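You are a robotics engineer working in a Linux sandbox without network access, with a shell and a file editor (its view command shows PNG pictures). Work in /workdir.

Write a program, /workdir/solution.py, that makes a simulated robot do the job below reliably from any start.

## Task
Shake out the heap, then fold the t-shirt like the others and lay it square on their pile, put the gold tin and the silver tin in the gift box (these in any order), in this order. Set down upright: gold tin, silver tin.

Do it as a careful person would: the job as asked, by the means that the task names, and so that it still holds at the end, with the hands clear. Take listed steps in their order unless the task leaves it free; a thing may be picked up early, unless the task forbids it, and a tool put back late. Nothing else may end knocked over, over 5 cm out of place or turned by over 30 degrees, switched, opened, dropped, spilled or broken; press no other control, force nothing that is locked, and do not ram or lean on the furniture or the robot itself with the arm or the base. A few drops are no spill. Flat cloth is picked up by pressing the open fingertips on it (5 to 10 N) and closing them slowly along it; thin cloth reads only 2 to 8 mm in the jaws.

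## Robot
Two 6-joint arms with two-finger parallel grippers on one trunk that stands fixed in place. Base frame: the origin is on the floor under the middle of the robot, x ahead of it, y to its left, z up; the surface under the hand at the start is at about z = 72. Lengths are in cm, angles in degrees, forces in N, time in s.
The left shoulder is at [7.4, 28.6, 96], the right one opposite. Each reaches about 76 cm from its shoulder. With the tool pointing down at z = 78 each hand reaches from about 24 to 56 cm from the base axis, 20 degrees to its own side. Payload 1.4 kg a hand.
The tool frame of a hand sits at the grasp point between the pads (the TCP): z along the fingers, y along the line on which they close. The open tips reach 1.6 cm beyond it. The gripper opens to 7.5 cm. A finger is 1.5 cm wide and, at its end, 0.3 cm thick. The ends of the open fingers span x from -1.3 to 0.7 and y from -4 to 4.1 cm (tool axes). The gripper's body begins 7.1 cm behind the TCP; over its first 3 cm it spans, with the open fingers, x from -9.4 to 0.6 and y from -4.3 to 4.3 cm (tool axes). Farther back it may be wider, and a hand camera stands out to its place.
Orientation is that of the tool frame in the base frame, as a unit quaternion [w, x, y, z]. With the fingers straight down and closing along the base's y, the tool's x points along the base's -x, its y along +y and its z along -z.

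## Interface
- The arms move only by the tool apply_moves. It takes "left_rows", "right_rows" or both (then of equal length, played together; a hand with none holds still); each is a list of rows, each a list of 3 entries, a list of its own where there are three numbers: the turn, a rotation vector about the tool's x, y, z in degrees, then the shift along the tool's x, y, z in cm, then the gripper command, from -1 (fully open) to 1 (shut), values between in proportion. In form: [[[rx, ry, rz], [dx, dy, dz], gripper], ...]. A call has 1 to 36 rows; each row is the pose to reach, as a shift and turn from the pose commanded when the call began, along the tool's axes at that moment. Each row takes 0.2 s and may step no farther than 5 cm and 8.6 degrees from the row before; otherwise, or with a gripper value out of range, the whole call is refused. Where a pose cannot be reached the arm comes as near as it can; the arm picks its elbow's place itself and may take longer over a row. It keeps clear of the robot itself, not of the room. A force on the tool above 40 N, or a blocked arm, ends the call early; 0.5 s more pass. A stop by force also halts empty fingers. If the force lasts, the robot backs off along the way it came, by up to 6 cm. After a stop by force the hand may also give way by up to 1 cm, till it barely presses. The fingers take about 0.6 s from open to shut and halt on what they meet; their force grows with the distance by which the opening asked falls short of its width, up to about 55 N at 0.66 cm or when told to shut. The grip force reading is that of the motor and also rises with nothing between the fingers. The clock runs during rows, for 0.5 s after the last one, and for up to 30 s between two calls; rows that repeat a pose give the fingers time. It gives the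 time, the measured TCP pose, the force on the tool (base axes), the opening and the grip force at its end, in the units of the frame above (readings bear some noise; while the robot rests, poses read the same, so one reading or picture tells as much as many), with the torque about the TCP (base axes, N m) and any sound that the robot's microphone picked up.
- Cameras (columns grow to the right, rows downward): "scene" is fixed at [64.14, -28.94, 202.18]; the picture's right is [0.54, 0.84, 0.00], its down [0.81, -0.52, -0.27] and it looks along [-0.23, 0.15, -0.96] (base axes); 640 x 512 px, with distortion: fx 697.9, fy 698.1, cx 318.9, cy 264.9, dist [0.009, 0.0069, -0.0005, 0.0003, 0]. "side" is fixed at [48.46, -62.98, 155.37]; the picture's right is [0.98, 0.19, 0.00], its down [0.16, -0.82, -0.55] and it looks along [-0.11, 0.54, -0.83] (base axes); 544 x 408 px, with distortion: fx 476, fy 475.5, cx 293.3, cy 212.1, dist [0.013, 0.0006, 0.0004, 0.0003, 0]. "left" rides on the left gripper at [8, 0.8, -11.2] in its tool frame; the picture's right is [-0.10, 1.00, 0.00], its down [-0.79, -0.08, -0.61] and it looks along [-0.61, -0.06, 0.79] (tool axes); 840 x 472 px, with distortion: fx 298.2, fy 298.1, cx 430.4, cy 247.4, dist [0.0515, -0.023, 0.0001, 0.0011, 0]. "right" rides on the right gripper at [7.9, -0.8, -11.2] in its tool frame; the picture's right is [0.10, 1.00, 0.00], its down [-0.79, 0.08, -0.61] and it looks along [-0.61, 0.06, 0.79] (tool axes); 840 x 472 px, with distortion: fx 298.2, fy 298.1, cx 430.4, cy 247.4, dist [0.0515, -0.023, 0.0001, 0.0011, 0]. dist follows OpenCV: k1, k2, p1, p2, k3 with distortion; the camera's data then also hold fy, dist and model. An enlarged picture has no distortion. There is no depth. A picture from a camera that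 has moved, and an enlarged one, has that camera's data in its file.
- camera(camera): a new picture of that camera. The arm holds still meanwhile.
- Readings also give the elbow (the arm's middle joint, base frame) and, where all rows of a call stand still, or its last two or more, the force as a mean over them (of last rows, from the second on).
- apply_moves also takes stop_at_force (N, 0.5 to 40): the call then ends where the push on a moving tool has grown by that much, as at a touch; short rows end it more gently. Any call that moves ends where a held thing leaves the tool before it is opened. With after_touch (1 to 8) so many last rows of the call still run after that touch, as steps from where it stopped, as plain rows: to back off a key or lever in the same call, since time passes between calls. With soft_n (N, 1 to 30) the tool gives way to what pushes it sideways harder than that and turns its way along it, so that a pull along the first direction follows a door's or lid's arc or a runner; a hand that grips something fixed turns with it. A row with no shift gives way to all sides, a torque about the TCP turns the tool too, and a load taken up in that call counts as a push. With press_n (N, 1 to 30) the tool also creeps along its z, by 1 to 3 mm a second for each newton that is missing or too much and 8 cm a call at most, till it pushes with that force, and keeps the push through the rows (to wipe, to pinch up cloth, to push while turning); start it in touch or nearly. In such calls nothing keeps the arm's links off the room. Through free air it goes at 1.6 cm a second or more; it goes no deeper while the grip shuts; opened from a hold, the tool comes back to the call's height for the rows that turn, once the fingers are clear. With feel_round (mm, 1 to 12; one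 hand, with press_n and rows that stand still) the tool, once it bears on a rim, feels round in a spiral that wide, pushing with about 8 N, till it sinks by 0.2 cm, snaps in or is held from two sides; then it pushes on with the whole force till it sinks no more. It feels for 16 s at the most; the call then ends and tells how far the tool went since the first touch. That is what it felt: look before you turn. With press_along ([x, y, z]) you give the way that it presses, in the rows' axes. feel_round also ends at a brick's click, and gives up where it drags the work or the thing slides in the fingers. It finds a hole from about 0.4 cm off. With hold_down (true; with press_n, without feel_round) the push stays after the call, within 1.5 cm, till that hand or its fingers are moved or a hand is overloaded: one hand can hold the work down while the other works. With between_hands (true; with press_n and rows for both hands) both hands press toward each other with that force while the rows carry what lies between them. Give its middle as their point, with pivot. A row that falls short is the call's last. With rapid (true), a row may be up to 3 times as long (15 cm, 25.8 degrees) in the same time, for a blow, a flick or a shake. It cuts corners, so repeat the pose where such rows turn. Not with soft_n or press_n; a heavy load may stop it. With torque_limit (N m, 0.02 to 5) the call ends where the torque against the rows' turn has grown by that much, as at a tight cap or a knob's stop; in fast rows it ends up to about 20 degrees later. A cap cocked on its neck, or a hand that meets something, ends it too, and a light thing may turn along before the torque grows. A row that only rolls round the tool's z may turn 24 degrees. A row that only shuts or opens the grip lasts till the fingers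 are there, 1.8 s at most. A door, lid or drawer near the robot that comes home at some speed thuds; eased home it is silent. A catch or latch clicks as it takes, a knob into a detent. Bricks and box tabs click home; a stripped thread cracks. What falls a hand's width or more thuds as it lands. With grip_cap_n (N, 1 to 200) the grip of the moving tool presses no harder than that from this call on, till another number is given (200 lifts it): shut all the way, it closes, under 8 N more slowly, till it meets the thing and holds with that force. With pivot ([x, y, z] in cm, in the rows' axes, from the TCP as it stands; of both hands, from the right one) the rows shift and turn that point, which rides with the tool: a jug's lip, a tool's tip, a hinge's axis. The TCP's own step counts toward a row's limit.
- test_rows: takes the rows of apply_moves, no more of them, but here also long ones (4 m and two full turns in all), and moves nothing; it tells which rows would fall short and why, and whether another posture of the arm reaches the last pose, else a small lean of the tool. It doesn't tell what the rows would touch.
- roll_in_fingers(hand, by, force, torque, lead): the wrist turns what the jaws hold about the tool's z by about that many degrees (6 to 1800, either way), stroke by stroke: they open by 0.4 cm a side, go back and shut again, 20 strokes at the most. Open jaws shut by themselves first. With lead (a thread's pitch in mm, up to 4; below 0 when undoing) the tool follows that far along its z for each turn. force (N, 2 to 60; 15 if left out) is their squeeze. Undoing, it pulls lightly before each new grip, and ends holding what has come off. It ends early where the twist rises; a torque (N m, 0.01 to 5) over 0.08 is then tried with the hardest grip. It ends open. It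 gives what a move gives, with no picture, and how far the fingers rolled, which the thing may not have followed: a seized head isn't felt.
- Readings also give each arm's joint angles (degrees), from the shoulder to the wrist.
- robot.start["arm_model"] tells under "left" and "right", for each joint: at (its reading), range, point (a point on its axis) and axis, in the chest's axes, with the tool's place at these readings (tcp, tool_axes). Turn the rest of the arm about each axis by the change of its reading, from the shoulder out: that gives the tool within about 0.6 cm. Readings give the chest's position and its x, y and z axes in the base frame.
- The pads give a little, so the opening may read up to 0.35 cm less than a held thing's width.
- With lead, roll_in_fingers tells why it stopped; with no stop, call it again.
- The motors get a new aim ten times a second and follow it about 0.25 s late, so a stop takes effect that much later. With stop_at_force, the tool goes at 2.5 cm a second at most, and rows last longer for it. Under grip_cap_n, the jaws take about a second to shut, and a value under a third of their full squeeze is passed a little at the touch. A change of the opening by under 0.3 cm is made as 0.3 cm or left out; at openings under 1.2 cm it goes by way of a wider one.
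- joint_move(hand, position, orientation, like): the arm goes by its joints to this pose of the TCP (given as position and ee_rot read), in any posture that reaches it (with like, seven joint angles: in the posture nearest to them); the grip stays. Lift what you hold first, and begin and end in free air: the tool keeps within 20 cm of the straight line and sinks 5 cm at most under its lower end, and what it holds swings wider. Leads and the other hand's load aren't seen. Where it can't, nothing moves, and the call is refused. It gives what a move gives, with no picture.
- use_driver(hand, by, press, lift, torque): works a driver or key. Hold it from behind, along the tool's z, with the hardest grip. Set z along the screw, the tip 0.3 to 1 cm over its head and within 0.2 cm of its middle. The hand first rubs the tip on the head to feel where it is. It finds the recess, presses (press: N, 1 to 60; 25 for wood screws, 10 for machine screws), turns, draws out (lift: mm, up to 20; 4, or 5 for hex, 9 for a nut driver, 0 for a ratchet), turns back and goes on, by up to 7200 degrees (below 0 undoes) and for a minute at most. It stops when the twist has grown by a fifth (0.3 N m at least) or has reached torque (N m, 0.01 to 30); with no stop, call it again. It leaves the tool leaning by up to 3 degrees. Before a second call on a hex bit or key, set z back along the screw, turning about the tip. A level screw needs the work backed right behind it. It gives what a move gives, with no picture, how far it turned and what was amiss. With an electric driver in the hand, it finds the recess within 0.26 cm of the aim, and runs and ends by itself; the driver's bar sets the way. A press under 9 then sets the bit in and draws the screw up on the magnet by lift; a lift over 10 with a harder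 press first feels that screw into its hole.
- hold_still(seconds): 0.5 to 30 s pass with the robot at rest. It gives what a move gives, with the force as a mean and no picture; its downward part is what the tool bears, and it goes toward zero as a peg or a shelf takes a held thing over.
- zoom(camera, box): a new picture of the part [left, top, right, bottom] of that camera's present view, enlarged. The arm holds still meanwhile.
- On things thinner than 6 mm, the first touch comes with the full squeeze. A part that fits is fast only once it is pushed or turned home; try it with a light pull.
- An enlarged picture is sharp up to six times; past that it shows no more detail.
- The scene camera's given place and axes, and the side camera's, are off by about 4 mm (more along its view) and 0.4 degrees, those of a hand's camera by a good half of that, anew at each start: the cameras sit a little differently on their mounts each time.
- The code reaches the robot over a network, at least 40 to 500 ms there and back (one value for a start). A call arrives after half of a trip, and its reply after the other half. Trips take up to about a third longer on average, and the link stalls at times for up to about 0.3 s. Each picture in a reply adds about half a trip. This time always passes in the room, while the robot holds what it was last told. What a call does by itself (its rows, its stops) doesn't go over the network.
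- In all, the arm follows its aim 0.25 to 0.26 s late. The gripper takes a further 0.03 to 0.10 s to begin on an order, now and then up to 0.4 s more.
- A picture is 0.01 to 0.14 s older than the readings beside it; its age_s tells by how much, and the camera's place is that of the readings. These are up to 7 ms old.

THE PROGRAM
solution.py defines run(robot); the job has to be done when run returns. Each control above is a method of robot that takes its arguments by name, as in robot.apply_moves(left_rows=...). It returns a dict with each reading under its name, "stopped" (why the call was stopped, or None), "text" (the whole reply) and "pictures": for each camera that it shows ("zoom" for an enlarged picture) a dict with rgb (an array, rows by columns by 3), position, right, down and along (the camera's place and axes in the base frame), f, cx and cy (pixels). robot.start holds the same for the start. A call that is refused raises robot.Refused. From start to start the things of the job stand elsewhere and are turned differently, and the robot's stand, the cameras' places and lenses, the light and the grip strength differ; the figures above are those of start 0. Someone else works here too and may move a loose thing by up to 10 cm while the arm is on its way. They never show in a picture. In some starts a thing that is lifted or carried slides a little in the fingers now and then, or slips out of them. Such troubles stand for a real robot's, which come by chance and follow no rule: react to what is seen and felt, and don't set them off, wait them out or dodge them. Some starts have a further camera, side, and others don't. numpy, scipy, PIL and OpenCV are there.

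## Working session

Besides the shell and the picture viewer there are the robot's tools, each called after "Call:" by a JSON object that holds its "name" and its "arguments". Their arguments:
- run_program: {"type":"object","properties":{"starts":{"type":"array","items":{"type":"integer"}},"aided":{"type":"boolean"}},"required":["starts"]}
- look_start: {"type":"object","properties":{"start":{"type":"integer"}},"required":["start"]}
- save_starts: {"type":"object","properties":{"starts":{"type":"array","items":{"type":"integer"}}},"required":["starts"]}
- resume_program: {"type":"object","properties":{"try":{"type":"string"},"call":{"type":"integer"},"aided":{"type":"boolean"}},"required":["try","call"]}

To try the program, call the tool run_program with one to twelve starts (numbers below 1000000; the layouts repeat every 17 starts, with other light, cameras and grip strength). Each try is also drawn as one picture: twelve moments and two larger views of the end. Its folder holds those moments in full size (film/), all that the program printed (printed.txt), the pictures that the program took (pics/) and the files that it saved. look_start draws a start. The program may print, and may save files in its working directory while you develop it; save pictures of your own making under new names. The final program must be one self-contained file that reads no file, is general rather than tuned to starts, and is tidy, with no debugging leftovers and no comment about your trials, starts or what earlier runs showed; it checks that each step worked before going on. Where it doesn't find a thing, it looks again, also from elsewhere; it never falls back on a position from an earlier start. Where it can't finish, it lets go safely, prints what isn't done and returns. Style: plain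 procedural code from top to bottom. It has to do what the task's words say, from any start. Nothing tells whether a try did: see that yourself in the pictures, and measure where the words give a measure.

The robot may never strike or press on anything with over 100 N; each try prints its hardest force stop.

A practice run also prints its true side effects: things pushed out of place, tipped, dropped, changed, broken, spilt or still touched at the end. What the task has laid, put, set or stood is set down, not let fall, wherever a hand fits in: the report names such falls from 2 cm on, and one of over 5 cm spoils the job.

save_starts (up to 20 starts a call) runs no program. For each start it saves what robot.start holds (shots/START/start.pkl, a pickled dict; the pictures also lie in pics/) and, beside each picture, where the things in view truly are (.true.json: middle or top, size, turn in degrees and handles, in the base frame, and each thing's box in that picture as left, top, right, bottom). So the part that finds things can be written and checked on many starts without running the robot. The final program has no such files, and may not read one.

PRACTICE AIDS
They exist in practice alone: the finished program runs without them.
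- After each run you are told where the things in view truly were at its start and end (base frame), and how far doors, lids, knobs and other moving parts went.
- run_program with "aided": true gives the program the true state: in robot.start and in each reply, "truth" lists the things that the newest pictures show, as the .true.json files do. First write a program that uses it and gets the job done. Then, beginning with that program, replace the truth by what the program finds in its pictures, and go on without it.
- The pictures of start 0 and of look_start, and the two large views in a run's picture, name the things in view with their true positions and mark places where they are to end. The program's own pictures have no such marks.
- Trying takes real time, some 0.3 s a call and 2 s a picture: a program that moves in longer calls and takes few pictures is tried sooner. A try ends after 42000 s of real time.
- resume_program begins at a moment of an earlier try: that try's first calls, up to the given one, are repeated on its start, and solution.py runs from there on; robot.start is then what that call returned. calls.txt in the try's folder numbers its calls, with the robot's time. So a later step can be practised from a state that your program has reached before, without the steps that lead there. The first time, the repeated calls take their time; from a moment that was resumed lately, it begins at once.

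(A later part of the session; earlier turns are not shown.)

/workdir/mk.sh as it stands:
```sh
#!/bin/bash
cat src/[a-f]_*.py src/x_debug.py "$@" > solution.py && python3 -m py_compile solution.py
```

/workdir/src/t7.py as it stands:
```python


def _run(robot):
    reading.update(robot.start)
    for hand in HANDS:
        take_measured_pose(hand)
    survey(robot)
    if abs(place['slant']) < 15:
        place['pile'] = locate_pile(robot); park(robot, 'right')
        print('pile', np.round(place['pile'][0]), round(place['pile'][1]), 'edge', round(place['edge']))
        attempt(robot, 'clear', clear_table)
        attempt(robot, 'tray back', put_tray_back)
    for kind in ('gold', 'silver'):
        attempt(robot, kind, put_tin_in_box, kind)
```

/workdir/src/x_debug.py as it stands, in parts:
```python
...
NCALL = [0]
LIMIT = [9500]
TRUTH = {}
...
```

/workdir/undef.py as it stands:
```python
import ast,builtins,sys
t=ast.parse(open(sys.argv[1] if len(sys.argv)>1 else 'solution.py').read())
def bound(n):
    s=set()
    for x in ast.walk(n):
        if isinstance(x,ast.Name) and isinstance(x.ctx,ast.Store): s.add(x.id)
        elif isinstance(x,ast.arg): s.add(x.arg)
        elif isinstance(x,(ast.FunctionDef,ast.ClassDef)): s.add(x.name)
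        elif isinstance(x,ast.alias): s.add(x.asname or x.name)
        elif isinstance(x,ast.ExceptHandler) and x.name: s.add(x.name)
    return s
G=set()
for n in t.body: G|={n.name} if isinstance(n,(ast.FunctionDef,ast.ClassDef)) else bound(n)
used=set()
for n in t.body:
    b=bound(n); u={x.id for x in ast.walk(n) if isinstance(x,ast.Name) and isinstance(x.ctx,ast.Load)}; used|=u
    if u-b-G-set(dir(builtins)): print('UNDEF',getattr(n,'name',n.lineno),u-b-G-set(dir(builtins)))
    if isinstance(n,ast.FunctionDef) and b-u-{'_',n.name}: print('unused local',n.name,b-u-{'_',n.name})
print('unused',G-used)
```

Call:
{"name": "run_program", "arguments": {"starts": [108,110,111,112,113,117], "aided": true}}

```text
start 108: the program ran to its end; ended at 185 s after 94 calls; force stops 0; side effects: gold gift tin was dropped, not set down; gold tin was let fall 6 cm into its place; picture: runs/065_start108/film.png
truly, at the start (base frame, cm): teal promo t-shirt middle [52.7, -37.9, 75.6], its own corners (two of the hem, then the upper outer ends) [[53.1, -30.6, 72.3], [54.8, -39.1, 74.0], [42.6, -39.5, 72.1], [60.4, -32.5, 72.1]], the middle of its top edge [47.9, -47.2, 72.3], 16% lying open; gold tin middle [36.8, 6.5, 75.3], turned -94.0 degrees; gift box top [50.0, 1.8, 72.8], turned -94.0 degrees; silver tin middle [36.3, -0.9, 75.3], turned -94.0 degrees; gift tray middle [44.1, 2.3, 72.5], turned -94.0 degrees; barcode reader clear key middle [36.6, 28.8, 76.3], slid to -0.0 (shut 0.0, open 0.2); gift box middle [50.0, 1.8, 74.9], turned -94.0 degrees; barcode reader power key middle [38.0, 31.2, 76.3], slid to -0.0 (shut 0.0, open 0.2); barcode reader middle [39.0, 29.0, 74.2], turned -30.0 degrees
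truly, at the end (base frame, cm): teal promo t-shirt middle [52.7, -37.9, 75.6], its own corners (two of the hem, then the upper outer ends) [[53.1, -30.6, 72.3], [54.8, -39.1, 74.0], [42.6, -39.5, 72.1], [60.4, -32.5, 72.1]], the middle of its top edge [47.9, -47.2, 72.3], 16% lying open; gold tin middle [51.8, 2.3, 75.7], turned -171.0 degrees; gift box top [50.6, 1.1, 72.8], turned -97.0 degrees; silver tin middle [48.4, 0.0, 75.7], turned -65.0 degrees; barcode reader power key middle [38.0, 31.2, 76.3], slid to -0.0 (shut 0.0, open 0.2); barcode reader clear key middle [36.6, 28.8, 76.3], slid to -0.0 (shut 0.0, open 0.2); barcode reader middle [39.0, 29.0, 74.2], turned -30.0 degrees; folded teal t-shirt middle [49.8, -68.2, 77.8], turned -80.0 degrees; folded teal t-shirt middle [50.4, -67.1, 75.7], turned -79.0 degrees; folded teal t-shirt middle [50.0, -67.8, 73.6], turned -82.0 degrees; strawberry wafer pack middle [57.0, 43.5, 73.1], turned -86.0 degrees; t-shirt board middle [49.8, -68.3, 72.3], turned -80.0 degrees
truly, parts that move: barcode reader clear key slides from 0 (shut) to 2 (open) mm: -0 at the start, -0 to -0 on the way, -0 at the end; barcode reader power key slides from 0 (shut) to 2 (open) mm: -0 at the start, -0 to -0 on the way, -0 at the end

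start 110: the program ran to its end; ended at 173 s after 82 calls; force stops 0; side effects: none; picture: runs/065_start110/film.png
truly, at the start (base frame, cm): teal promo t-shirt middle [52.7, -47.9, 75.6], its own corners (two of the hem, then the upper outer ends) [[53.1, -40.6, 72.3], [54.8, -49.1, 74.0], [42.6, -49.5, 72.1], [60.4, -42.5, 72.1]], the middle of its top edge [47.9, -57.2, 72.3], 16% lying open; gold tin middle [37.7, -3.2, 75.3], turned -84.0 degrees; gift box top [51.5, -5.5, 72.8], turned -84.0 degrees; silver tin middle [38.5, -10.6, 75.3], turned -84.0 degrees; barcode reader clear key middle [36.6, 18.8, 76.3], slid to -0.0 (shut 0.0, open 0.2); barcode reader power key middle [38.0, 21.2, 76.3], slid to -0.0 (shut 0.0, open 0.2); gift tray middle [45.5, -6.1, 72.5], turned -84.0 degrees; barcode reader middle [39.0, 19.0, 74.2], turned -30.0 degrees; gift box middle [51.5, -5.5, 74.9], turned -84.0 degrees
truly, at the end (base frame, cm): teal promo t-shirt middle [52.7, -47.9, 75.6], its own corners (two of the hem, then the upper outer ends) [[53.1, -40.6, 72.3], [54.8, -49.1, 74.0], [42.6, -49.5, 72.1], [60.4, -42.5, 72.1]], the middle of its top edge [47.9, -57.2, 72.3], 16% lying open; gold tin middle [54.0, -4.9, 75.7], turned -83.0 degrees; gift box top [51.8, -5.7, 72.8], turned -86.0 degrees; silver tin middle [50.0, -6.5, 75.7], turned -141.0 degrees; barcode reader power key middle [38.0, 21.2, 76.3], slid to -0.0 (shut 0.0, open 0.2); barcode reader clear key middle [36.6, 18.8, 76.3], slid to -0.0 (shut 0.0, open 0.2); barcode reader middle [39.0, 19.0, 74.2], turned -30.0 degrees; strawberry wafer pack middle [57.0, 33.5, 73.1], turned -86.0 degrees; folded teal t-shirt middle [46.0, -79.8, 77.8], turned -92.0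 degrees; folded teal t-shirt middle [46.4, -79.3, 75.7], turned -90.0 degrees; folded teal t-shirt middle [45.8, -80.2, 73.6], turned -93.0 degrees
truly, parts that move: barcode reader clear key slides from 0 (shut) to 2 (open) mm: -0 at the start, -0 to -0 on the way, -0 at the end; barcode reader power key slides from 0 (shut) to 2 (open) mm: -0 at the start, -0 to -0 on the way, -0 at the end

start 111: the program ran to its end; ended at 183 s after 99 calls; force stops 0; side effects: none; picture: runs/065_start111/film.png
truly, at the start (base frame, cm): teal promo t-shirt middle [40.2, -33.9, 75.5], its own corners (two of the hem, then the upper outer ends) [[34.1, -36.4, 72.1], [39.2, -31.6, 72.1], [51.0, -34.9, 72.1], [42.5, -37.8, 72.1]], the middle of its top edge [41.7, -36.1, 79.6], 17% lying open; gold tin middle [27.5, 11.6, 75.3], turned -81.0 degrees; gift box top [41.5, 10.0, 72.8], turned -81.0 degrees; silver tin middle [28.7, 4.3, 75.3], turned -81.0 degrees; barcode reader power key middle [28.0, 36.2, 76.3], slid to -0.0 (shut 0.0, open 0.2); barcode reader clear key middle [26.6, 33.8, 76.3], slid to -0.0 (shut 0.0, open 0.2); barcode reader middle [29.0, 34.0, 74.2], turned -30.0 degrees; strawberry wafer pack middle [47.0, 48.5, 73.1], turned -86.0 degrees; gift tray middle [35.5, 9.1, 72.5], turned -81.0 degrees; gift box middle [41.5, 10.0, 74.9], turned -81.0 degrees
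truly, at the end (base frame, cm): teal promo t-shirt middle [40.2, -33.9, 75.5], its own corners (two of the hem, then the upper outer ends) [[34.1, -36.4, 72.1], [39.2, -31.6, 72.1], [51.0, -34.9, 72.1], [42.5, -37.8, 72.1]], the middle of its top edge [41.7, -36.1, 79.6], 17% lying open; gold tin middle [44.7, 8.5, 75.7], turned -168.0 degrees; gift box top [41.6, 10.1, 72.8], turned -81.0 degrees; silver tin middle [38.9, 11.7, 75.7], turned -55.0 degrees; barcode reader power key middle [28.0, 36.2, 76.3], slid to -0.0 (shut 0.0, open 0.2); barcode reader clear key middle [26.6, 33.8, 76.3], slid to -0.0 (shut 0.0, open 0.2); barcode reader middle [29.0, 34.0, 74.2], turned -30.0 degrees; folded teal t-shirt middle [41.8, -69.1, 77.8], turned -111.0 degrees; strawberry wafer pack middle [47.0, 48.5, 73.1], turned -86.0 degrees; folded teal t-shirt middle [42.4, -69.0, 75.7], turned -110.0 degrees; folded teal t-shirt middle [41.6, -69.2, 73.6], turned -113.0 degrees; t-shirt board middle [41.8, -69.2, 72.3], turned -111.0 degrees; gift box middle [41.6, 10.1, 74.9], turned -81.0 degrees; gift tray middle [35.5, 9.1, 72.5], turned -81.0 degrees
truly, parts that move: barcode reader power key slides from 0 (shut) to 2 (open) mm: -0 at the start, -0 to -0 on the way, -0 at the end; barcode reader clear key slides from 0 (shut) to 2 (open) mm: -0 at the start, -0 to -0 on the way, -0 at the end

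start 112: the program ran to its end; ended at 213 s after 93 calls; force stops 0; side effects: none; picture: runs/065_start112/film.png
truly, at the start (base frame, cm): teal promo t-shirt middle [52.7, -37.9, 75.6], its own corners (two of the hem, then the upper outer ends) [[53.1, -30.6, 72.3], [54.8, -39.1, 74.0], [42.6, -39.5, 72.1], [60.4, -32.5, 72.1]], the middle of its top edge [47.9, -47.2, 72.3], 16% lying open; gold tin middle [37.2, 4.4, 75.3], turned -83.0 degrees; gift box top [51.1, 2.5, 72.8], turned -83.0 degrees; silver tin middle [38.1, -2.9, 75.3], turned -83.0 degrees; barcode reader power key middle [38.0, 31.2, 76.3], slid to -0.0 (shut 0.0, open 0.2); barcode reader clear key middle [36.6, 28.8, 76.3], slid to -0.0 (shut 0.0, open 0.2); barcode reader middle [39.0, 29.0, 74.2], turned -30.0 degrees; strawberry wafer pack middle [57.0, 43.5, 73.1], turned -86.0 degrees; gift tray middle [45.1, 1.7, 72.5], turned -83.0 degrees; gift box middle [51.1, 2.5, 74.9], turned -83.0 degrees
truly, at the end (base frame, cm): teal promo t-shirt middle [52.7, -37.9, 75.6], its own corners (two of the hem, then the upper outer ends) [[53.1, -30.6, 72.2], [54.8, -39.1, 74.0], [42.6, -39.5, 72.1], [60.4, -32.5, 72.1]], the middle of its top edge [47.9, -47.2, 72.3], 16% lying open; gold tin middle [53.6, 0.8, 75.7], turned -58.0 degrees; gift box top [51.1, 2.5, 72.8], turned -83.0 degrees; silver tin middle [52.9, -25.8, 74.0], turned -39.0 degrees; barcode reader power key middle [38.0, 31.2, 76.3], slid to -0.0 (shut 0.0, open 0.2); barcode reader clear key middle [36.6, 28.8, 76.3], slid to -0.0 (shut 0.0, open 0.2); barcode reader middle [39.0, 29.0, 74.2], turned -30.0 degrees; folded teal t-shirt middle [50.6, -68.4, 77.8], turned -75.0 degrees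; folded teal t-shirt middle [51.1, -67.3, 75.7], turned -74.0 degrees; strawberry wafer pack middle [57.0, 43.5, 73.1], turned -86.0 degrees; folded teal t-shirt middle [50.8, -68.0, 73.6], turned -76.0 degrees; t-shirt board middle [50.6, -68.5, 72.3], turned -75.0 degrees
truly, parts that move: barcode reader power key slides from 0 (shut) to 2 (open) mm: -0 at the start, -0 to -0 on the way, -0 at the end; barcode reader clear key slides from 0 (shut) to 2 (open) mm: -0 at the start, -0 to -0 on the way, -0 at the end
Not done: silver; the silver tin was not set down in the box.

start 113: the program ran to its end; ended at 209 s after 116 calls; force stops 0; side effects: none; picture: runs/065_start113/film.png
truly, at the start (base frame, cm): teal promo t-shirt middle [56.3, -47.1, 75.6], its own corners (two of the hem, then the upper outer ends) [[55.9, -54.5, 72.3], [54.2, -45.9, 74.0], [66.4, -45.6, 72.1], [48.6, -52.5, 72.1]], the middle of its top edge [61.1, -37.8, 72.3], 17% lying open; gold tin middle [42.8, -5.8, 75.3], turned -90.0 degrees; gift box top [56.3, -9.4, 72.8], turned -90.0 degrees; silver tin middle [42.8, -13.2, 75.3], turned -90.0 degrees; barcode reader clear key middle [41.6, 18.8, 76.3], slid to -0.0 (shut 0.0, open 0.2); barcode reader power key middle [43.0, 21.2, 76.3], slid to -0.0 (shut 0.0, open 0.2); barcode reader middle [44.0, 19.0, 74.2], turned -30.0 degrees; gift tray middle [50.3, -9.5, 72.5], turned -90.0 degrees; gift box middle [56.3, -9.4, 74.9], turned -90.0 degrees
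truly, at the end (base frame, cm): teal promo t-shirt middle [56.3, -47.1, 75.6], its own corners (two of the hem, then the upper outer ends) [[55.9, -54.5, 72.3], [54.2, -45.9, 74.0], [66.4, -45.6, 72.1], [48.6, -52.5, 72.1]], the middle of its top edge [61.1, -37.8, 72.3], 17% lying open; gold tin middle [59.8, -8.7, 75.7], turned -118.0 degrees; gift box top [56.0, -9.5, 72.8], turned -89.0 degrees; silver tin middle [53.8, -10.3, 75.7], turned -114.0 degrees; barcode reader power key middle [43.0, 21.2, 76.3], slid to -0.0 (shut 0.0, open 0.2); barcode reader clear key middle [41.6, 18.8, 76.3], slid to -0.0 (shut 0.0, open 0.2); barcode reader middle [44.0, 19.0, 74.2], turned -30.0 degrees
truly, parts that move: barcode reader clear key slides from 0 (shut) to 2 (open) mm: -0 at the start, -0 to -0 on the way, -0 at the end; barcode reader power key slides from 0 (shut) to 2 (open) mm: -0 at the start, -0 to -0 on the way, -0 at the end

start 117: the program ran to its end; ended at 161 s after 83 calls; force stops 0; side effects: gold tin was let fall 5 cm into its place; picture: runs/065_start117/film.png
truly, at the start (base frame, cm): teal promo t-shirt middle [52.7, -37.9, 75.6], its own corners (two of the hem, then the upper outer ends) [[53.1, -30.6, 72.3], [54.8, -39.1, 74.0], [42.6, -39.5, 72.1], [60.4, -32.5, 72.1]], the middle of its top edge [47.9, -47.2, 72.3], 16% lying open; gold tin middle [36.6, 6.2, 75.3], turned -90.0 degrees; gift box top [50.1, 2.5, 72.8], turned -90.0 degrees; silver tin middle [36.6, -1.2, 75.3], turned -90.0 degrees; gift tray middle [44.1, 2.5, 72.5], turned -90.0 degrees; barcode reader clear key middle [36.6, 28.8, 76.3], slid to -0.0 (shut 0.0, open 0.2); gift box middle [50.1, 2.5, 74.9], turned -90.0 degrees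; barcode reader power key middle [38.0, 31.2, 76.3], slid to -0.0 (shut 0.0, open 0.2); barcode reader middle [39.0, 29.0, 74.2], turned -30.0 degrees
truly, at the end (base frame, cm): teal promo t-shirt middle [52.7, -37.9, 75.6], its own corners (two of the hem, then the upper outer ends) [[53.1, -30.6, 72.3], [54.8, -39.1, 74.0], [42.6, -39.5, 72.1], [60.4, -32.5, 72.1]], the middle of its top edge [47.9, -47.2, 72.3], 16% lying open; gold tin middle [52.6, 1.6, 75.7], turned -117.0 degrees; gift box top [50.1, 2.5, 72.8], turned -90.0 degrees; silver tin middle [47.9, 0.8, 75.7], turned -100.0 degrees; barcode reader power key middle [38.0, 31.2, 76.3], slid to -0.0 (shut 0.0, open 0.2); barcode reader clear key middle [36.6, 28.8, 76.3], slid to -0.0 (shut 0.0, open 0.2); barcode reader middle [39.0, 29.0, 74.2], turned -30.0 degrees; folded teal t-shirt middle [48.2, -73.9, 77.8], turned -92.0 degrees; strawberry wafer pack middle [57.0, 43.5, 73.1], turned -86.0 degrees; folded teal t-shirt middle [48.6, -73.4, 75.7], turned -90.0 degrees; folded teal t-shirt middle [48.0, -74.2, 73.6], turned -93.0 degrees; t-shirt board middle [48.1, -73.9, 72.3], turned -92.0 degrees
truly, parts that move: barcode reader clear key slides from 0 (shut) to 2 (open) mm: -0 at the start, -0 to -0 on the way, -0 at the end; barcode reader power key slides from 0 (shut) to 2 (open) mm: -0 at the start, -0 to -0 on the way, -0 at the end
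```

```bash
cd /workdir && for s in 108 117; do echo == $s; awk '/^TRUE/{n++} n==1' runs/065_start$s/log.txt | head -22 | cut -c1-130; done; echo == 112;  awk '/^TRUE/{n++} n==2' runs/065_start112/log.txt | grep -vE "park|scene" | head -36 | cut -c1-130
```

```text
== 108
TRUE {'name': 'gold tin', 'centre': [51.8, 0.3, 75.7], 'size': [4.1, 4.1, 5.8], 'yaw': -168.0, 'tilt': 0, 'foot_top_z': [72.8, 78.
18 locate_tin<put_tin_in_box scene [[53, -31, 72], [55, -39, 74], [43, -40, 72], [60, -32, 72]] neck [47.9, -47.2, 72.3] open 0.16
tin gold 0.75 [51.8, 0.9]
tin silver 0.75 [36.4, -0.2]
19 reaches<<genexpr> test_rows
20 take_tin<carry_tin t=33/33 l 51.8,0.9,82.3,-42,24,0 e0.3,0.1,0.9 1° F-1,1,2 w7.50
21 take_tin<carry_tin left
tin gold 0.66 [52.0, -1.8]
22 take_tin<carry_tin t=35/35 l 52.0,-1.8,76.8,-42,24,0 e0.2,-0.8,1.4 2° F-1,1,5 w5.97
23 leave_tin<carry_tin t=41/42 l 52.2,-2.5,78.2,-42,24,0 e0.3,0.2,0.1 3° F0,1,7 w6.73
24 leave_tin<carry_tin t=42/44 l 52.5,-2.3,86.3,-42,28,0 e-0.8,0.4,-3.0 1° F2,-0,0 w7.36
25 park<leave_tin t=46/46 l 26.0,42.0,100.0,31,6,0 e-0.2,-0.1,0.2 1° F-0,0,-1 w7.36
26 raise_fallen_tin<put_tin_in_box scene [[53, -31, 72], [55, -39, 74], [43, -40, 72], [60, -32, 72]] neck [47.9, -47.2, 72.3] ope
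fallen? gold 0.79 None [52.1, 0.0]
27 locate_tin<put_tin_in_box scene [[53, -31, 72], [55, -39, 74], [43, -40, 72], [60, -32, 72]] neck [47.9, -47.2, 72.3] open 0.16
tin gold 0.76 [52.0, 0.0]
tin silver 0.76 [36.5, -0.2]
28 reaches<<genexpr> test_rows
29 take_tin<carry_tin t=52/53 l 52.0,0.0,82.3,-33,26,0 e0.5,0.1,1.3 1° F-2,1,-1 w7.36
30 take_tin<carry_tin left
tin gold 0.62 [52.8, -2.6]
31 take_tin<carry_tin t=54/56 l 52.8,-2.6,76.8,-33,26,0 e0.1,-0.2,1.2 1° F0,2,7 w5.94
== 117
TRUE {'name': 'gold tin', 'centre': [49.4, 2.5, 75.7], 'size': [4.1, 4.1, 5.8], 'yaw': -128.0, 'tilt': 0, 'foot_top_z': [72.8, 78.
18 locate_tin<put_tin_in_box scene [[53, -31, 72], [55, -39, 74], [43, -40, 72], [60, -32, 72]] neck [47.9, -47.2, 72.3] open 0.16
tin gold 0.78 [49.8, 1.9]
tin silver 0.76 [37.0, -1.9]
19 reaches<<genexpr> test_rows
20 take_tin<carry_tin t=30/31 l 49.8,1.9,82.3,-43,26,0 e0.4,0.1,0.7 1° F1,-1,0 w7.49
21 take_tin<carry_tin left
tin gold 0.7 [50.0, 1.8]
22 take_tin<carry_tin t=32/34 l 50.0,1.8,76.8,-43,26,0 e0.1,-0.1,-0.1 1° F1,-0,0 w6.01
23 take_tin<carry_tin t=35/36 l 50.1,1.6,76.7,-43,26,0 e-0.2,0.0,-0.3 1° F-1,0,1 w3.96
24 carry_tin<put_tin_in_box t=36/38 l 52.9,0.2,82.9,-32,26,0 e-0.2,0.1,-0.4 0° F-2,2,-1 w3.96
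25 carry_tin<put_tin_in_box left
26 carry_tin<put_tin_in_box t=38/40 l 52.9,0.7,82.4,-32,26,0 e-0.1,-0.2,-0.0 0° F-1,1,-1 w3.96
27 carry_tin<put_tin_in_box t=40/43 l 52.2,1.1,75.3,-32,24,0 e0.5,-0.5,1.0 1° F0,-1,4 w3.96
28 leave_tin<carry_tin t=41/44 l 52.7,0.7,76.3,-32,24,0 e-0.0,0.0,-0.0 1° F1,0,1 w5.36
29 leave_tin<carry_tin t=42/45 l 52.7,0.7,84.3,-32,24,0 e-0.8,0.5,-2.4 1° F-0,1,-1 w5.36
30 park<leave_tin t=46/47 l 26.0,42.0,100.0,31,6,0 e0.3,-0.3,0.9 1° F-1,-1,-1 w5.36
31 raise_fallen_tin<put_tin_in_box scene [[53, -31, 72], [55, -39, 74], [43, -40, 72], [60, -32, 72]] neck [47.9, -47.2, 72.3] ope
fallen? gold 0.78 None [52.5, 0.8]
32 locate_tin<put_tin_in_box scene [[53, -31, 72], [55, -39, 74], [43, -40, 72], [60, -32, 72]] neck [47.9, -47.2, 72.3] open 0.16
tin gold 0.78 [52.5, 0.8]
tin silver 0.76 [37.0, -2.0]
== 112
TRUE {'name': 'silver tin', 'centre': [33.6, -6.3, 75.0], 'size': [4.1, 4.1, 5.8], 'yaw': -35.0, 'tilt': 77, 'foot_top_z': [72.3, 
tin silver 0.52 [34.0, -5.0]
tin gold 0.77 [53.5, 1.8]
44 reaches<<genexpr> test_rows
45 take_tin<carry_tin t=70/72 l 34.0,-5.0,82.2,-51,12,0 e0.2,-0.1,0.9 1° F1,0,1 w7.46
46 take_tin<carry_tin left
tin silver 0.27 [32.0, -4.4]
47 take_tin<carry_tin t=72/74 l 32.0,-4.4,76.7,-51,12,0 e-0.0,0.1,0.1 0° F0,1,0 w6.76
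48 take_tin<carry_tin t=76/78 l 32.0,-4.3,76.8,-51,12,0 e0.0,0.1,-0.2 1° F0,1,-0 w0.00
49 leave_tin<carry_tin t=77/80 l 32.0,-4.2,76.5,-51,12,0 e-0.1,0.0,-0.1 1° F0,0,-1 w5.43
50 leave_tin<carry_tin t=78/95 l 32.0,-4.2,84.4,-51,12,0 e-0.4,0.4,-1.3 1° F-1,1,-0 w5.43
fallen? silver 0.34 None [35.0, 16.0]
tin silver 0.34 [35.8, 16.5]
54 look_at<locate_tin t=94/118 l 30.5,12.8,101.0,-35,20,0 e-0.2,0.2,-0.1 1° F-1,-0,-0 w7.49
55 look_at<locate_tin left
tin silver 0.3 [35.0, 17.8]
57 look_at<locate_tin t=101/124 r 31.5,-8.5,101.0,40,20,0 e-0.1,0.0,0.5 1° F-2,-2,-1 w7.31
58 look_at<locate_tin right
tin silver 0.36 [36.2, 17.1]
fallen? silver 0.34 -83.65 [29.8, -2.8]
tin silver 0.34 [35.8, 16.5]
62 look_at<locate_tin t=118/150 l 30.5,12.8,101.0,-35,20,0 e-0.1,0.4,-0.2 1° F-2,1,-1 w7.49
63 look_at<locate_tin left
tin silver 0.29 [34.9, 17.8]
65 look_at<locate_tin t=125/156 r 31.5,-8.5,101.0,40,20,0 e-0.2,-0.4,-0.3 1° F-0,-2,-1 w7.31
66 look_at<locate_tin right
tin silver 0.35 [36.2, 16.8]
fallen? silver 0.35 None [35.0, 16.0]
tin silver 0.34 [35.8, 16.5]
70 look_at<locate_tin t=142/178 l 30.5,12.8,101.0,-35,20,0 e-0.4,0.2,-0.1 1° F0,-0,-1 w7.49
71 look_at<locate_tin left
tin silver 0.3 [35.0, 17.8]
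73 look_at<locate_tin t=148/183 r 31.5,-8.5,101.0,40,20,0 e0.1,-0.6,0.1 1° F-0,-2,-2 w7.31
74 look_at<locate_tin right
tin silver 0.35 [36.2, 16.9]
fallen? silver 0.35 206.35 [55.3, -4.5]
```

```bash
cd /workdir && ./mk.sh src/t7.py
```

```text
(no output)
```

Call:
{"name": "run_program", "arguments": {"starts": [123,106,109,111,113,114,115,103,86,127], "aided": true}}

```text
start 123: the program ran to its end; ended at 149 s after 81 calls; force stops 0; side effects: none; picture: runs/066_start123/film.png
truly, at the start (base frame, cm): teal promo t-shirt middle [48.8, -46.1, 75.5], its own corners (two of the hem, then the upper outer ends) [[54.9, -43.7, 72.1], [49.8, -48.4, 72.1], [38.0, -45.1, 72.1], [46.4, -42.2, 72.1]], the middle of its top edge [47.3, -44.0, 79.7], 17% lying open; gold tin middle [34.5, -4.6, 75.3], turned -98.0 degrees; gift box top [47.4, -10.1, 72.8], turned -98.0 degrees; silver tin middle [33.5, -11.9, 75.3], turned -98.0 degrees; barcode reader clear key middle [31.6, 18.8, 76.3], slid to -0.0 (shut 0.0, open 0.2); barcode reader power key middle [33.0, 21.2, 76.3], slid to -0.0 (shut 0.0, open 0.2); barcode reader middle [34.0, 19.0, 74.2], turned -30.0 degrees; gift tray middle [41.4, -9.3, 72.5], turned -98.0 degrees; gift box middle [47.4, -10.1, 74.9], turned -98.0 degrees
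truly, at the end (base frame, cm): teal promo t-shirt middle [48.8, -46.1, 75.5], its own corners (two of the hem, then the upper outer ends) [[54.9, -43.7, 72.1], [49.8, -48.4, 72.1], [38.0, -45.1, 72.1], [46.4, -42.2, 72.1]], the middle of its top edge [47.3, -44.0, 79.7], 17% lying open; gold tin middle [49.3, -9.7, 75.7], turned -109.0 degrees; gift box top [46.9, -11.4, 72.8], turned -96.0 degrees; silver tin middle [44.2, -12.8, 75.7], turned -102.0 degrees; barcode reader power key middle [33.0, 21.2, 76.3], slid to -0.0 (shut 0.0, open 0.2); barcode reader clear key middle [31.6, 18.8, 76.3], slid to -0.0 (shut 0.0, open 0.2); barcode reader middle [34.0, 19.0, 74.2], turned -30.0 degrees; strawberry wafer pack middle [52.0, 33.5, 73.1], turned -86.0 degrees; folded teal t-shirt middle [46.7, -79.8, 77.8], turned -75.0 degrees; folded teal t-shirt middle [47.2, -78.7, 75.7], turned -74.0 degrees; folded teal t-shirt middle [46.9, -79.4, 73.6], turned -77.0 degrees
truly, parts that move: barcode reader clear key slides from 0 (shut) to 2 (open) mm: -0 at the start, -0 to -0 on the way, -0 at the end; barcode reader power key slides from 0 (shut) to 2 (open) mm: -0 at the start, -0 to -0 on the way, -0 at the end
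pile [ 48. -78.] 16 edge 23

start 106: the program ran to its end; ended at 161 s after 81 calls; force stops 0; side effects: none; picture: runs/066_start106/film.png
truly, at the start (base frame, cm): teal promo t-shirt middle [48.8, -46.1, 75.5], its own corners (two of the hem, then the upper outer ends) [[54.9, -43.7, 72.1], [49.8, -48.4, 72.1], [38.0, -45.1, 72.1], [46.4, -42.2, 72.1]], the middle of its top edge [47.3, -44.0, 79.7], 17% lying open; gold tin middle [34.5, -4.6, 75.3], turned -98.0 degrees; gift box top [47.4, -10.1, 72.8], turned -98.0 degrees; silver tin middle [33.5, -11.9, 75.3], turned -98.0 degrees; barcode reader clear key middle [31.6, 18.8, 76.3], slid to -0.0 (shut 0.0, open 0.2); barcode reader power key middle [33.0, 21.2, 76.3], slid to -0.0 (shut 0.0, open 0.2); barcode reader middle [34.0, 19.0, 74.2], turned -30.0 degrees; gift tray middle [41.4, -9.3, 72.5], turned -98.0 degrees; gift box middle [47.4, -10.1, 74.9], turned -98.0 degrees; strawberry wafer pack middle [52.0, 33.5, 73.1], turned -86.0 degrees
truly, at the end (base frame, cm): teal promo t-shirt middle [48.8, -46.1, 75.5], its own corners (two of the hem, then the upper outer ends) [[54.9, -43.7, 72.1], [49.8, -48.4, 72.1], [38.0, -45.1, 72.1], [46.4, -42.2, 72.1]], the middle of its top edge [47.3, -44.0, 79.7], 17% lying open; gold tin middle [50.4, -8.6, 75.7], turned -111.0 degrees; gift box top [47.6, -10.0, 72.8], turned -96.0 degrees; silver tin middle [44.9, -11.3, 75.7], turned -102.0 degrees; barcode reader power key middle [33.0, 21.2, 76.3], slid to -0.0 (shut 0.0, open 0.2); barcode reader clear key middle [31.6, 18.8, 76.3], slid to -0.0 (shut 0.0, open 0.2); barcode reader middle [34.0, 19.0, 74.2], turned -30.0 degrees; strawberry wafer pack middle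 [52.0, 33.5, 73.1], turned -86.0 degrees; folded teal t-shirt middle [46.7, -79.8, 77.8], turned -75.0 degrees; folded teal t-shirt middle [47.2, -78.7, 75.7], turned -74.0 degrees; folded teal t-shirt middle [46.9, -79.4, 73.6], turned -77.0 degrees
truly, parts that move: barcode reader clear key slides from 0 (shut) to 2 (open) mm: -0 at the start, -0 to -0 on the way, -0 at the end; barcode reader power key slides from 0 (shut) to 2 (open) mm: -0 at the start, -0 to -0 on the way, -0 at the end
pile [ 48. -78.] 15 edge 24

start 109: the program ran to its end; ended at 140 s after 70 calls; force stops 0; side effects: none; picture: runs/066_start109/film.png
truly, at the start (base frame, cm): teal promo t-shirt middle [51.3, -42.1, 75.6], its own corners (two of the hem, then the upper outer ends) [[50.9, -49.5, 72.3], [49.2, -40.9, 74.0], [61.4, -40.6, 72.1], [43.6, -47.5, 72.1]], the middle of its top edge [56.1, -32.8, 72.3], 17% lying open; gold tin middle [41.4, -0.6, 75.3], turned -110.0 degrees; gift box top [52.9, -8.7, 72.8], turned -110.0 degrees; silver tin middle [38.9, -7.6, 75.3], turned -110.0 degrees; barcode reader clear key middle [36.6, 23.8, 76.3], slid to -0.0 (shut 0.0, open 0.2); barcode reader power key middle [38.0, 26.2, 76.3], slid to -0.0 (shut 0.0, open 0.2); barcode reader middle [39.0, 24.0, 74.2], turned -30.0 degrees; gift tray middle [47.2, -6.6, 72.5], turned -110.0 degrees; gift box middle [52.9, -8.7, 74.9], turned -110.0 degrees
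truly, at the end (base frame, cm): teal promo t-shirt middle [51.3, -42.1, 75.6], its own corners (two of the hem, then the upper outer ends) [[50.9, -49.5, 72.3], [49.2, -40.9, 74.0], [61.4, -40.6, 72.1], [43.6, -47.5, 72.1]], the middle of its top edge [56.1, -32.8, 72.3], 17% lying open; gold tin middle [54.5, -4.3, 75.7], turned -109.0 degrees; gift box top [52.3, -5.8, 72.8], turned -95.0 degrees; silver tin middle [50.1, -7.8, 75.7], turned -102.0 degrees; barcode reader power key middle [38.0, 26.2, 76.3], slid to -0.0 (shut 0.0, open 0.2); barcode reader clear key middle [36.6, 23.8, 76.3], slid to -0.0 (shut 0.0, open 0.2); barcode reader middle [39.0, 24.0, 74.2], turned -30.0 degrees; strawberry wafer pack middle [57.0, 38.5, 73.1], turned -86.0 degrees; folded teal t-shirt middle [48.1, -78.9, 77.8], turned -96.0 degrees; folded teal t-shirt middle [48.6, -78.8, 75.7], turned -95.0 degrees
truly, parts that move: barcode reader clear key slides from 0 (shut) to 2 (open) mm: -0 at the start, -0 to -0 on the way, -0 at the end; barcode reader power key slides from 0 (shut) to 2 (open) mm: -0 at the start, -0 to -0 on the way, -0 at the end
pile [ 47. -82.] -8 edge 29

start 111: the program ran to its end; ended at 119 s after 67 calls; force stops 0; side effects: none; picture: runs/066_start111/film.png
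truly, at the start (base frame, cm): teal promo t-shirt middle [40.2, -33.9, 75.5], its own corners (two of the hem, then the upper outer ends) [[34.1, -36.4, 72.1], [39.2, -31.6, 72.1], [51.0, -34.9, 72.1], [42.5, -37.8, 72.1]], the middle of its top edge [41.7, -36.1, 79.6], 17% lying open; gold tin middle [27.5, 11.6, 75.3], turned -81.0 degrees; gift box top [41.5, 10.0, 72.8], turned -81.0 degrees; silver tin middle [28.7, 4.3, 75.3], turned -81.0 degrees; barcode reader power key middle [28.0, 36.2, 76.3], slid to -0.0 (shut 0.0, open 0.2); barcode reader clear key middle [26.6, 33.8, 76.3], slid to -0.0 (shut 0.0, open 0.2); barcode reader middle [29.0, 34.0, 74.2], turned -30.0 degrees; strawberry wafer pack middle [47.0, 48.5, 73.1], turned -86.0 degrees; gift tray middle [35.5, 9.1, 72.5], turned -81.0 degrees; gift box middle [41.5, 10.0, 74.9], turned -81.0 degrees
truly, at the end (base frame, cm): teal promo t-shirt middle [40.2, -33.9, 75.5], its own corners (two of the hem, then the upper outer ends) [[34.1, -36.4, 72.1], [39.2, -31.6, 72.1], [51.0, -34.9, 72.1], [42.5, -37.8, 72.1]], the middle of its top edge [41.7, -36.1, 79.6], 17% lying open; gold tin middle [44.4, 9.0, 75.7], turned -58.0 degrees; gift box top [41.6, 10.4, 72.8], turned -80.0 degrees; silver tin middle [39.3, 11.8, 75.7], turned -61.0 degrees; barcode reader power key middle [28.0, 36.2, 76.3], slid to -0.0 (shut 0.0, open 0.2); barcode reader clear key middle [26.6, 33.8, 76.3], slid to -0.0 (shut 0.0, open 0.2); barcode reader middle [29.0, 34.0, 74.2], turned -30.0 degrees; folded teal t-shirt middle [41.8, -69.1, 77.8], turned -111.0 degrees; folded teal t-shirt middle [42.4, -69.0, 75.7], turned -110.0 degrees; strawberry wafer pack middle [47.0, 48.5, 73.1], turned -86.0 degrees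; folded teal t-shirt middle [41.6, -69.2, 73.6], turned -113.0 degrees; t-shirt board middle [41.8, -69.2, 72.3], turned -111.0 degrees; gift box middle [41.6, 10.4, 74.9], turned -80.0 degrees; gift tray middle [35.4, 9.2, 72.5], turned -81.0 degrees
truly, parts that move: barcode reader power key slides from 0 (shut) to 2 (open) mm: -0 at the start, -0 to -0 on the way, -0 at the end; barcode reader clear key slides from 0 (shut) to 2 (open) mm: -0 at the start, -0 to -0 on the way, -0 at the end
pile [ 42. -72.] -17 edge 18

start 113: the program ran to its end; ended at 118 s after 63 calls; force stops 0; side effects: none; picture: runs/066_start113/film.png
truly, at the start (base frame, cm): teal promo t-shirt middle [56.3, -47.1, 75.6], its own corners (two of the hem, then the upper outer ends) [[55.9, -54.5, 72.3], [54.2, -45.9, 74.0], [66.4, -45.6, 72.1], [48.6, -52.5, 72.1]], the middle of its top edge [61.1, -37.8, 72.3], 17% lying open; gold tin middle [42.8, -5.8, 75.3], turned -90.0 degrees; gift box top [56.3, -9.4, 72.8], turned -90.0 degrees; silver tin middle [42.8, -13.2, 75.3], turned -90.0 degrees; barcode reader clear key middle [41.6, 18.8, 76.3], slid to -0.0 (shut 0.0, open 0.2); barcode reader power key middle [43.0, 21.2, 76.3], slid to -0.0 (shut 0.0, open 0.2); barcode reader middle [44.0, 19.0, 74.2], turned -30.0 degrees; gift tray middle [50.3, -9.5, 72.5], turned -90.0 degrees; gift box middle [56.3, -9.4, 74.9], turned -90.0 degrees
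truly, at the end (base frame, cm): teal promo t-shirt middle [56.3, -47.1, 75.6], its own corners (two of the hem, then the upper outer ends) [[55.9, -54.5, 72.3], [54.2, -45.9, 74.0], [66.4, -45.6, 72.1], [48.6, -52.5, 72.1]], the middle of its top edge [61.1, -37.8, 72.3], 17% lying open; gold tin middle [59.1, -8.8, 75.7], turned -101.0 degrees; gift box top [56.1, -9.8, 72.8], turned -91.0 degrees; silver tin middle [53.7, -10.8, 75.7], turned -94.0 degrees; barcode reader power key middle [43.0, 21.2, 76.3], slid to -0.0 (shut 0.0, open 0.2); barcode reader clear key middle [41.6, 18.8, 76.3], slid to -0.0 (shut 0.0, open 0.2); barcode reader middle [44.0, 19.0, 74.2], turned -30.0 degrees
truly, parts that move: barcode reader clear key slides from 0 (shut) to 2 (open) mm: -0 at the start, -0 to -0 on the way, -0 at the end; barcode reader power key slides from 0 (shut) to 2 (open) mm: -0 at the start, -0 to -0 on the way, -0 at the end
pile [ 54. -74.] 16 edge 34

start 114: the program ran to its end; ended at 146 s after 67 calls; force stops 0; side effects: none; picture: runs/066_start114/film.png
truly, at the start (base frame, cm): teal promo t-shirt middle [43.8, -41.1, 75.5], its own corners (two of the hem, then the upper outer ends) [[49.9, -38.7, 72.1], [44.8, -43.4, 72.1], [33.0, -40.1, 72.1], [41.4, -37.2, 72.1]], the middle of its top edge [42.3, -39.0, 79.7], 17% lying open; gold tin middle [30.7, 0.1, 75.3], turned -111.0 degrees; gift box top [42.0, -8.2, 72.8], turned -111.0 degrees; silver tin middle [28.0, -6.8, 75.3], turned -111.0 degrees; barcode reader clear key middle [26.6, 23.8, 76.3], slid to -0.0 (shut 0.0, open 0.2); gift box middle [42.0, -8.2, 74.9], turned -111.0 degrees; gift tray middle [36.4, -6.1, 72.5], turned -111.0 degrees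; barcode reader power key middle [28.0, 26.2, 76.3], slid to -0.0 (shut 0.0, open 0.2); barcode reader middle [29.0, 24.0, 74.2], turned -30.0 degrees
truly, at the end (base frame, cm): teal promo t-shirt middle [43.8, -41.1, 75.5], its own corners (two of the hem, then the upper outer ends) [[49.9, -38.7, 72.1], [44.8, -43.4, 72.1], [33.0, -40.1, 72.1], [41.4, -37.2, 72.1]], the middle of its top edge [42.3, -39.0, 79.7], 17% lying open; gold tin middle [44.1, -4.1, 75.7], turned -115.0 degrees; gift box top [42.0, -6.0, 72.8], turned -97.0 degrees; silver tin middle [39.5, -7.7, 75.7], turned -109.0 degrees; barcode reader power key middle [28.0, 26.2, 76.3], slid to -0.0 (shut 0.0, open 0.2); barcode reader clear key middle [26.6, 23.8, 76.3], slid to -0.0 (shut 0.0, open 0.2); barcode reader middle [29.0, 24.0, 74.2], turned -30.0 degrees; strawberry wafer pack middle [47.0, 38.5, 73.1], turned -86.0 degrees; folded teal t-shirt middle [38.8, -77.5, 77.8], turned -110.0 degrees; folded teal t-shirt middle [39.3, -77.5, 75.7], turned -109.0 degrees; folded teal t-shirt middle [38.6, -77.7, 73.6], turned -111.0 degrees; t-shirt board middle [38.7, -77.6, 72.3], turned -110.0 degrees
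truly, parts that move: barcode reader clear key slides from 0 (shut) to 2 (open) mm: -0 at the start, -0 to -0 on the way, -0 at the end; barcode reader power key slides from 0 (shut) to 2 (open) mm: -0 at the start, -0 to -0 on the way, -0 at the end
pile [ 37. -77.] -24 edge 19

start 115: the program ran to its end; ended at 120 s after 65 calls; force stops 0; side effects: none; picture: runs/066_start115/film.png
truly, at the start (base frame, cm): teal promo t-shirt middle [51.3, -47.1, 75.6], its own corners (two of the hem, then the upper outer ends) [[50.9, -54.5, 72.3], [49.2, -45.9, 74.0], [61.4, -45.6, 72.1], [43.6, -52.5, 72.1]], the middle of its top edge [56.1, -37.8, 72.3], 17% lying open; gold tin middle [39.1, -4.2, 75.3], turned -101.0 degrees; gift box top [51.6, -10.3, 72.8], turned -101.0 degrees; silver tin middle [37.7, -11.4, 75.3], turned -101.0 degrees; barcode reader power key middle [38.0, 21.2, 76.3], slid to -0.0 (shut 0.0, open 0.2); barcode reader clear key middle [36.6, 18.8, 76.3], slid to -0.0 (shut 0.0, open 0.2); barcode reader middle [39.0, 19.0, 74.2], turned -30.0 degrees; gift tray middle [45.7, -9.2, 72.5], turned -101.0 degrees; strawberry wafer pack middle [57.0, 33.5, 73.1], turned -86.0 degrees; gift box middle [51.6, -10.3, 74.9], turned -101.0 degrees
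truly, at the end (base frame, cm): teal promo t-shirt middle [51.3, -47.1, 75.6], its own corners (two of the hem, then the upper outer ends) [[50.9, -54.5, 72.3], [49.2, -45.9, 74.0], [61.4, -45.6, 72.1], [43.6, -52.5, 72.1]], the middle of its top edge [56.1, -37.8, 72.3], 17% lying open; gold tin middle [53.6, -7.4, 75.7], turned -110.0 degrees; gift box top [51.1, -9.1, 72.8], turned -96.0 degrees; silver tin middle [47.7, -10.7, 75.7], turned -103.0 degrees; barcode reader power key middle [38.0, 21.2, 76.3], slid to -0.0 (shut 0.0, open 0.2); barcode reader clear key middle [36.6, 18.8, 76.3], slid to -0.0 (shut 0.0, open 0.2); barcode reader middle [39.0, 19.0, 74.2], turned -30.0 degrees; folded teal t-shirt middle [47.1, -75.5, 77.8], turned -99.0 degrees; folded teal t-shirt middle [47.6, -75.7, 75.7], turned -98.0 degrees; strawberry wafer pack middle [57.0, 33.5, 73.1], turned -86.0 degrees; folded teal t-shirt middle [47.0, -76.4, 73.6], turned -101.0 degrees; t-shirt board middle [47.1, -75.6, 72.3], turned -99.0 degrees
truly, parts that move: barcode reader power key slides from 0 (shut) to 2 (open) mm: -0 at the start, -0 to -0 on the way, -0 at the end; barcode reader clear key slides from 0 (shut) to 2 (open) mm: -0 at the start, -0 to -0 on the way, -0 at the end
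pile [ 47. -76.] -13 edge 28

start 103: the program ran to its end; ended at 145 s after 70 calls; force stops 0; side effects: none; picture: runs/066_start103/film.png
truly, at the start (base frame, cm): teal promo t-shirt middle [45.2, -38.9, 75.5], its own corners (two of the hem, then the upper outer ends) [[39.1, -41.3, 72.1], [44.2, -36.6, 72.1], [56.0, -39.9, 72.1], [47.6, -42.8, 72.1]], the middle of its top edge [46.7, -41.1, 79.6], 17% lying open; gold tin middle [34.0, 5.5, 75.3], turned -102.0 degrees; gift box top [46.5, -1.0, 72.8], turned -102.0 degrees; silver tin middle [32.5, -1.8, 75.3], turned -102.0 degrees; gift tray middle [40.6, 0.3, 72.5], turned -102.0 degrees; gift box middle [46.5, -1.0, 74.9], turned -102.0 degrees; barcode reader clear key middle [31.6, 28.8, 76.3], slid to -0.0 (shut 0.0, open 0.2); barcode reader middle [34.0, 29.0, 74.2], turned -30.0 degrees; barcode reader power key middle [33.0, 31.2, 76.3], slid to -0.0 (shut 0.0, open 0.2)
truly, at the end (base frame, cm): teal promo t-shirt middle [45.2, -38.9, 75.5], its own corners (two of the hem, then the upper outer ends) [[39.1, -41.3, 72.1], [44.2, -36.6, 72.1], [56.0, -39.9, 72.1], [47.6, -42.8, 72.1]], the middle of its top edge [46.7, -41.1, 79.6], 17% lying open; gold tin middle [48.4, -1.6, 75.7], turned -66.0 degrees; gift box top [46.4, 0.0, 72.8], turned -100.0 degrees; silver tin middle [44.5, 1.5, 75.7], turned -84.0 degrees; barcode reader power key middle [33.0, 31.2, 76.3], slid to -0.0 (shut 0.0, open 0.2); barcode reader clear key middle [31.6, 28.8, 76.3], slid to -0.0 (shut 0.0, open 0.2); barcode reader middle [34.0, 29.0, 74.2], turned -30.0 degrees; folded teal t-shirt middle [45.2, -72.7, 77.8], turned -89.0 degrees; folded teal t-shirt middle [45.9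, -72.0, 75.7], turned -88.0 degrees; folded teal t-shirt middle [45.0, -72.9, 73.6], turned -91.0 degrees; t-shirt board middle [45.2, -72.8, 72.3], turned -89.0 degrees
truly, parts that move: barcode reader clear key slides from 0 (shut) to 2 (open) mm: -0 at the start, -0 to -0 on the way, -0 at the end; barcode reader power key slides from 0 (shut) to 2 (open) mm: -0 at the start, -0 to -0 on the way, -0 at the end
pile [ 45. -72.] -4 edge 23

start 86: the program ran to its end; ended at 136 s after 70 calls; force stops 0; side effects: none; picture: runs/066_start86/film.png
truly, at the start (base frame, cm): teal promo t-shirt middle [45.2, -38.9, 75.5], its own corners (two of the hem, then the upper outer ends) [[39.1, -41.4, 72.1], [44.2, -36.6, 72.1], [56.0, -39.9, 72.1], [47.5, -42.8, 72.1]], the middle of its top edge [46.7, -41.1, 79.6], 17% lying open; gold tin middle [34.0, 5.5, 75.3], turned -102.0 degrees; gift box top [46.5, -1.0, 72.8], turned -102.0 degrees; silver tin middle [32.5, -1.8, 75.3], turned -102.0 degrees; gift tray middle [40.6, 0.3, 72.5], turned -102.0 degrees; gift box middle [46.5, -1.0, 74.9], turned -102.0 degrees; barcode reader clear key middle [31.6, 28.8, 76.3], slid to -0.0 (shut 0.0, open 0.2); barcode reader middle [34.0, 29.0, 74.2], turned -30.0 degrees; barcode reader power key middle [33.0, 31.2, 76.3], slid to -0.0 (shut 0.0, open 0.2)
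truly, at the end (base frame, cm): teal promo t-shirt middle [45.2, -38.9, 75.5], its own corners (two of the hem, then the upper outer ends) [[39.1, -41.4, 72.1], [44.2, -36.6, 72.1], [56.0, -39.9, 72.1], [47.5, -42.8, 72.1]], the middle of its top edge [46.7, -41.1, 79.6], 17% lying open; gold tin middle [49.2, 1.5, 75.7], turned -116.0 degrees; gift box top [46.9, -0.5, 72.8], turned -100.0 degrees; silver tin middle [44.3, -1.8, 75.7], turned -112.0 degrees; barcode reader power key middle [33.0, 31.2, 76.3], slid to -0.0 (shut 0.0, open 0.2); barcode reader clear key middle [31.6, 28.8, 76.3], slid to -0.0 (shut 0.0, open 0.2); barcode reader middle [34.0, 29.0, 74.2], turned -30.0 degrees; folded teal t-shirt middle [45.2, -72.7, 77.8], turned -89.0 degrees; strawberry wafer pack middle [52.0, 43.5, 73.1], turned -86.0 degrees; folded teal t-shirt middle [45.9, -72.1, 75.7], turned -88.0 degrees; folded teal t-shirt middle [45.0, -72.9, 73.6], turned -91.0 degrees; t-shirt board middle [45.2, -72.8, 72.3], turned -89.0 degrees
truly, parts that move: barcode reader clear key slides from 0 (shut) to 2 (open) mm: -0 at the start, -0 to -0 on the way, -0 at the end; barcode reader power key slides from 0 (shut) to 2 (open) mm: -0 at the start, -0 to -0 on the way, -0 at the end
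pile [ 46. -72.] -4 edge 23

start 127: the program ran to its end; ended at 157 s after 76 calls; force stops 0; side effects: none; picture: runs/066_start127/film.png
truly, at the start (base frame, cm): teal promo t-shirt middle [52.7, -47.9, 75.6], its own corners (two of the hem, then the upper outer ends) [[53.1, -40.6, 72.3], [54.8, -49.1, 74.0], [42.6, -49.5, 72.1], [60.4, -42.5, 72.1]], the middle of its top edge [47.9, -57.2, 72.3], 16% lying open; gold tin middle [37.7, -3.2, 75.3], turned -84.0 degrees; gift box top [51.5, -5.5, 72.8], turned -84.0 degrees; silver tin middle [38.5, -10.6, 75.3], turned -84.0 degrees; barcode reader clear key middle [36.6, 18.8, 76.3], slid to -0.0 (shut 0.0, open 0.2); barcode reader power key middle [38.0, 21.2, 76.3], slid to -0.0 (shut 0.0, open 0.2); barcode reader middle [39.0, 19.0, 74.2], turned -30.0 degrees; gift tray middle [45.5, -6.1, 72.5], turned -84.0 degrees; gift box middle [51.5, -5.5, 74.9], turned -84.0 degrees
truly, at the end (base frame, cm): teal promo t-shirt middle [52.7, -47.9, 75.6], its own corners (two of the hem, then the upper outer ends) [[53.1, -40.6, 72.3], [54.8, -49.1, 74.0], [42.6, -49.5, 72.1], [60.4, -42.5, 72.1]], the middle of its top edge [47.9, -57.2, 72.3], 16% lying open; gold tin middle [54.0, -5.2, 75.7], turned -105.0 degrees; gift box top [51.5, -6.2, 72.8], turned -89.0 degrees; silver tin middle [49.1, -8.0, 75.7], turned -70.0 degrees; barcode reader power key middle [38.0, 21.2, 76.3], slid to -0.0 (shut 0.0, open 0.2); barcode reader clear key middle [36.6, 18.8, 76.3], slid to -0.0 (shut 0.0, open 0.2); barcode reader middle [39.0, 19.0, 74.2], turned -30.0 degrees; strawberry wafer pack middle [57.0, 33.5, 73.1], turned -86.0 degrees; folded teal t-shirt middle [46.0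, -79.8, 77.8], turned -92.0 degrees; folded teal t-shirt middle [46.4, -79.3, 75.7], turned -90.0 degrees; folded teal t-shirt middle [45.8, -80.2, 73.6], turned -93.0 degrees
truly, parts that move: barcode reader clear key slides from 0 (shut) to 2 (open) mm: -0 at the start, -0 to -0 on the way, -0 at the end; barcode reader power key slides from 0 (shut) to 2 (open) mm: -0 at the start, -0 to -0 on the way, -0 at the end
pile [ 46. -83.] -4 edge 29
```

```bash
cd /workdir && ./mk.sh && sed -i 's/LIMIT = \[9500\]/LIMIT = [13000]/' src/x_debug.py && ./mk.sh && python3 undef.py; (timeout 500 python3 dry.py 2>&1 | grep -E 'CLEAR|REACH|Error' | head); rm -rf old/src_067; cp -r src old/src_067; df -h /workdir | tail -1
```

```text
unused {'resume'}
fold_on_table:552 CLEAR 2.4 [ 52.   1.  93. -48.  32.  77.   0.] [ 41. -11.  93.  36.  26.   6.   0.]
/dev/vda        252G  6.8G   75G   9% /
```

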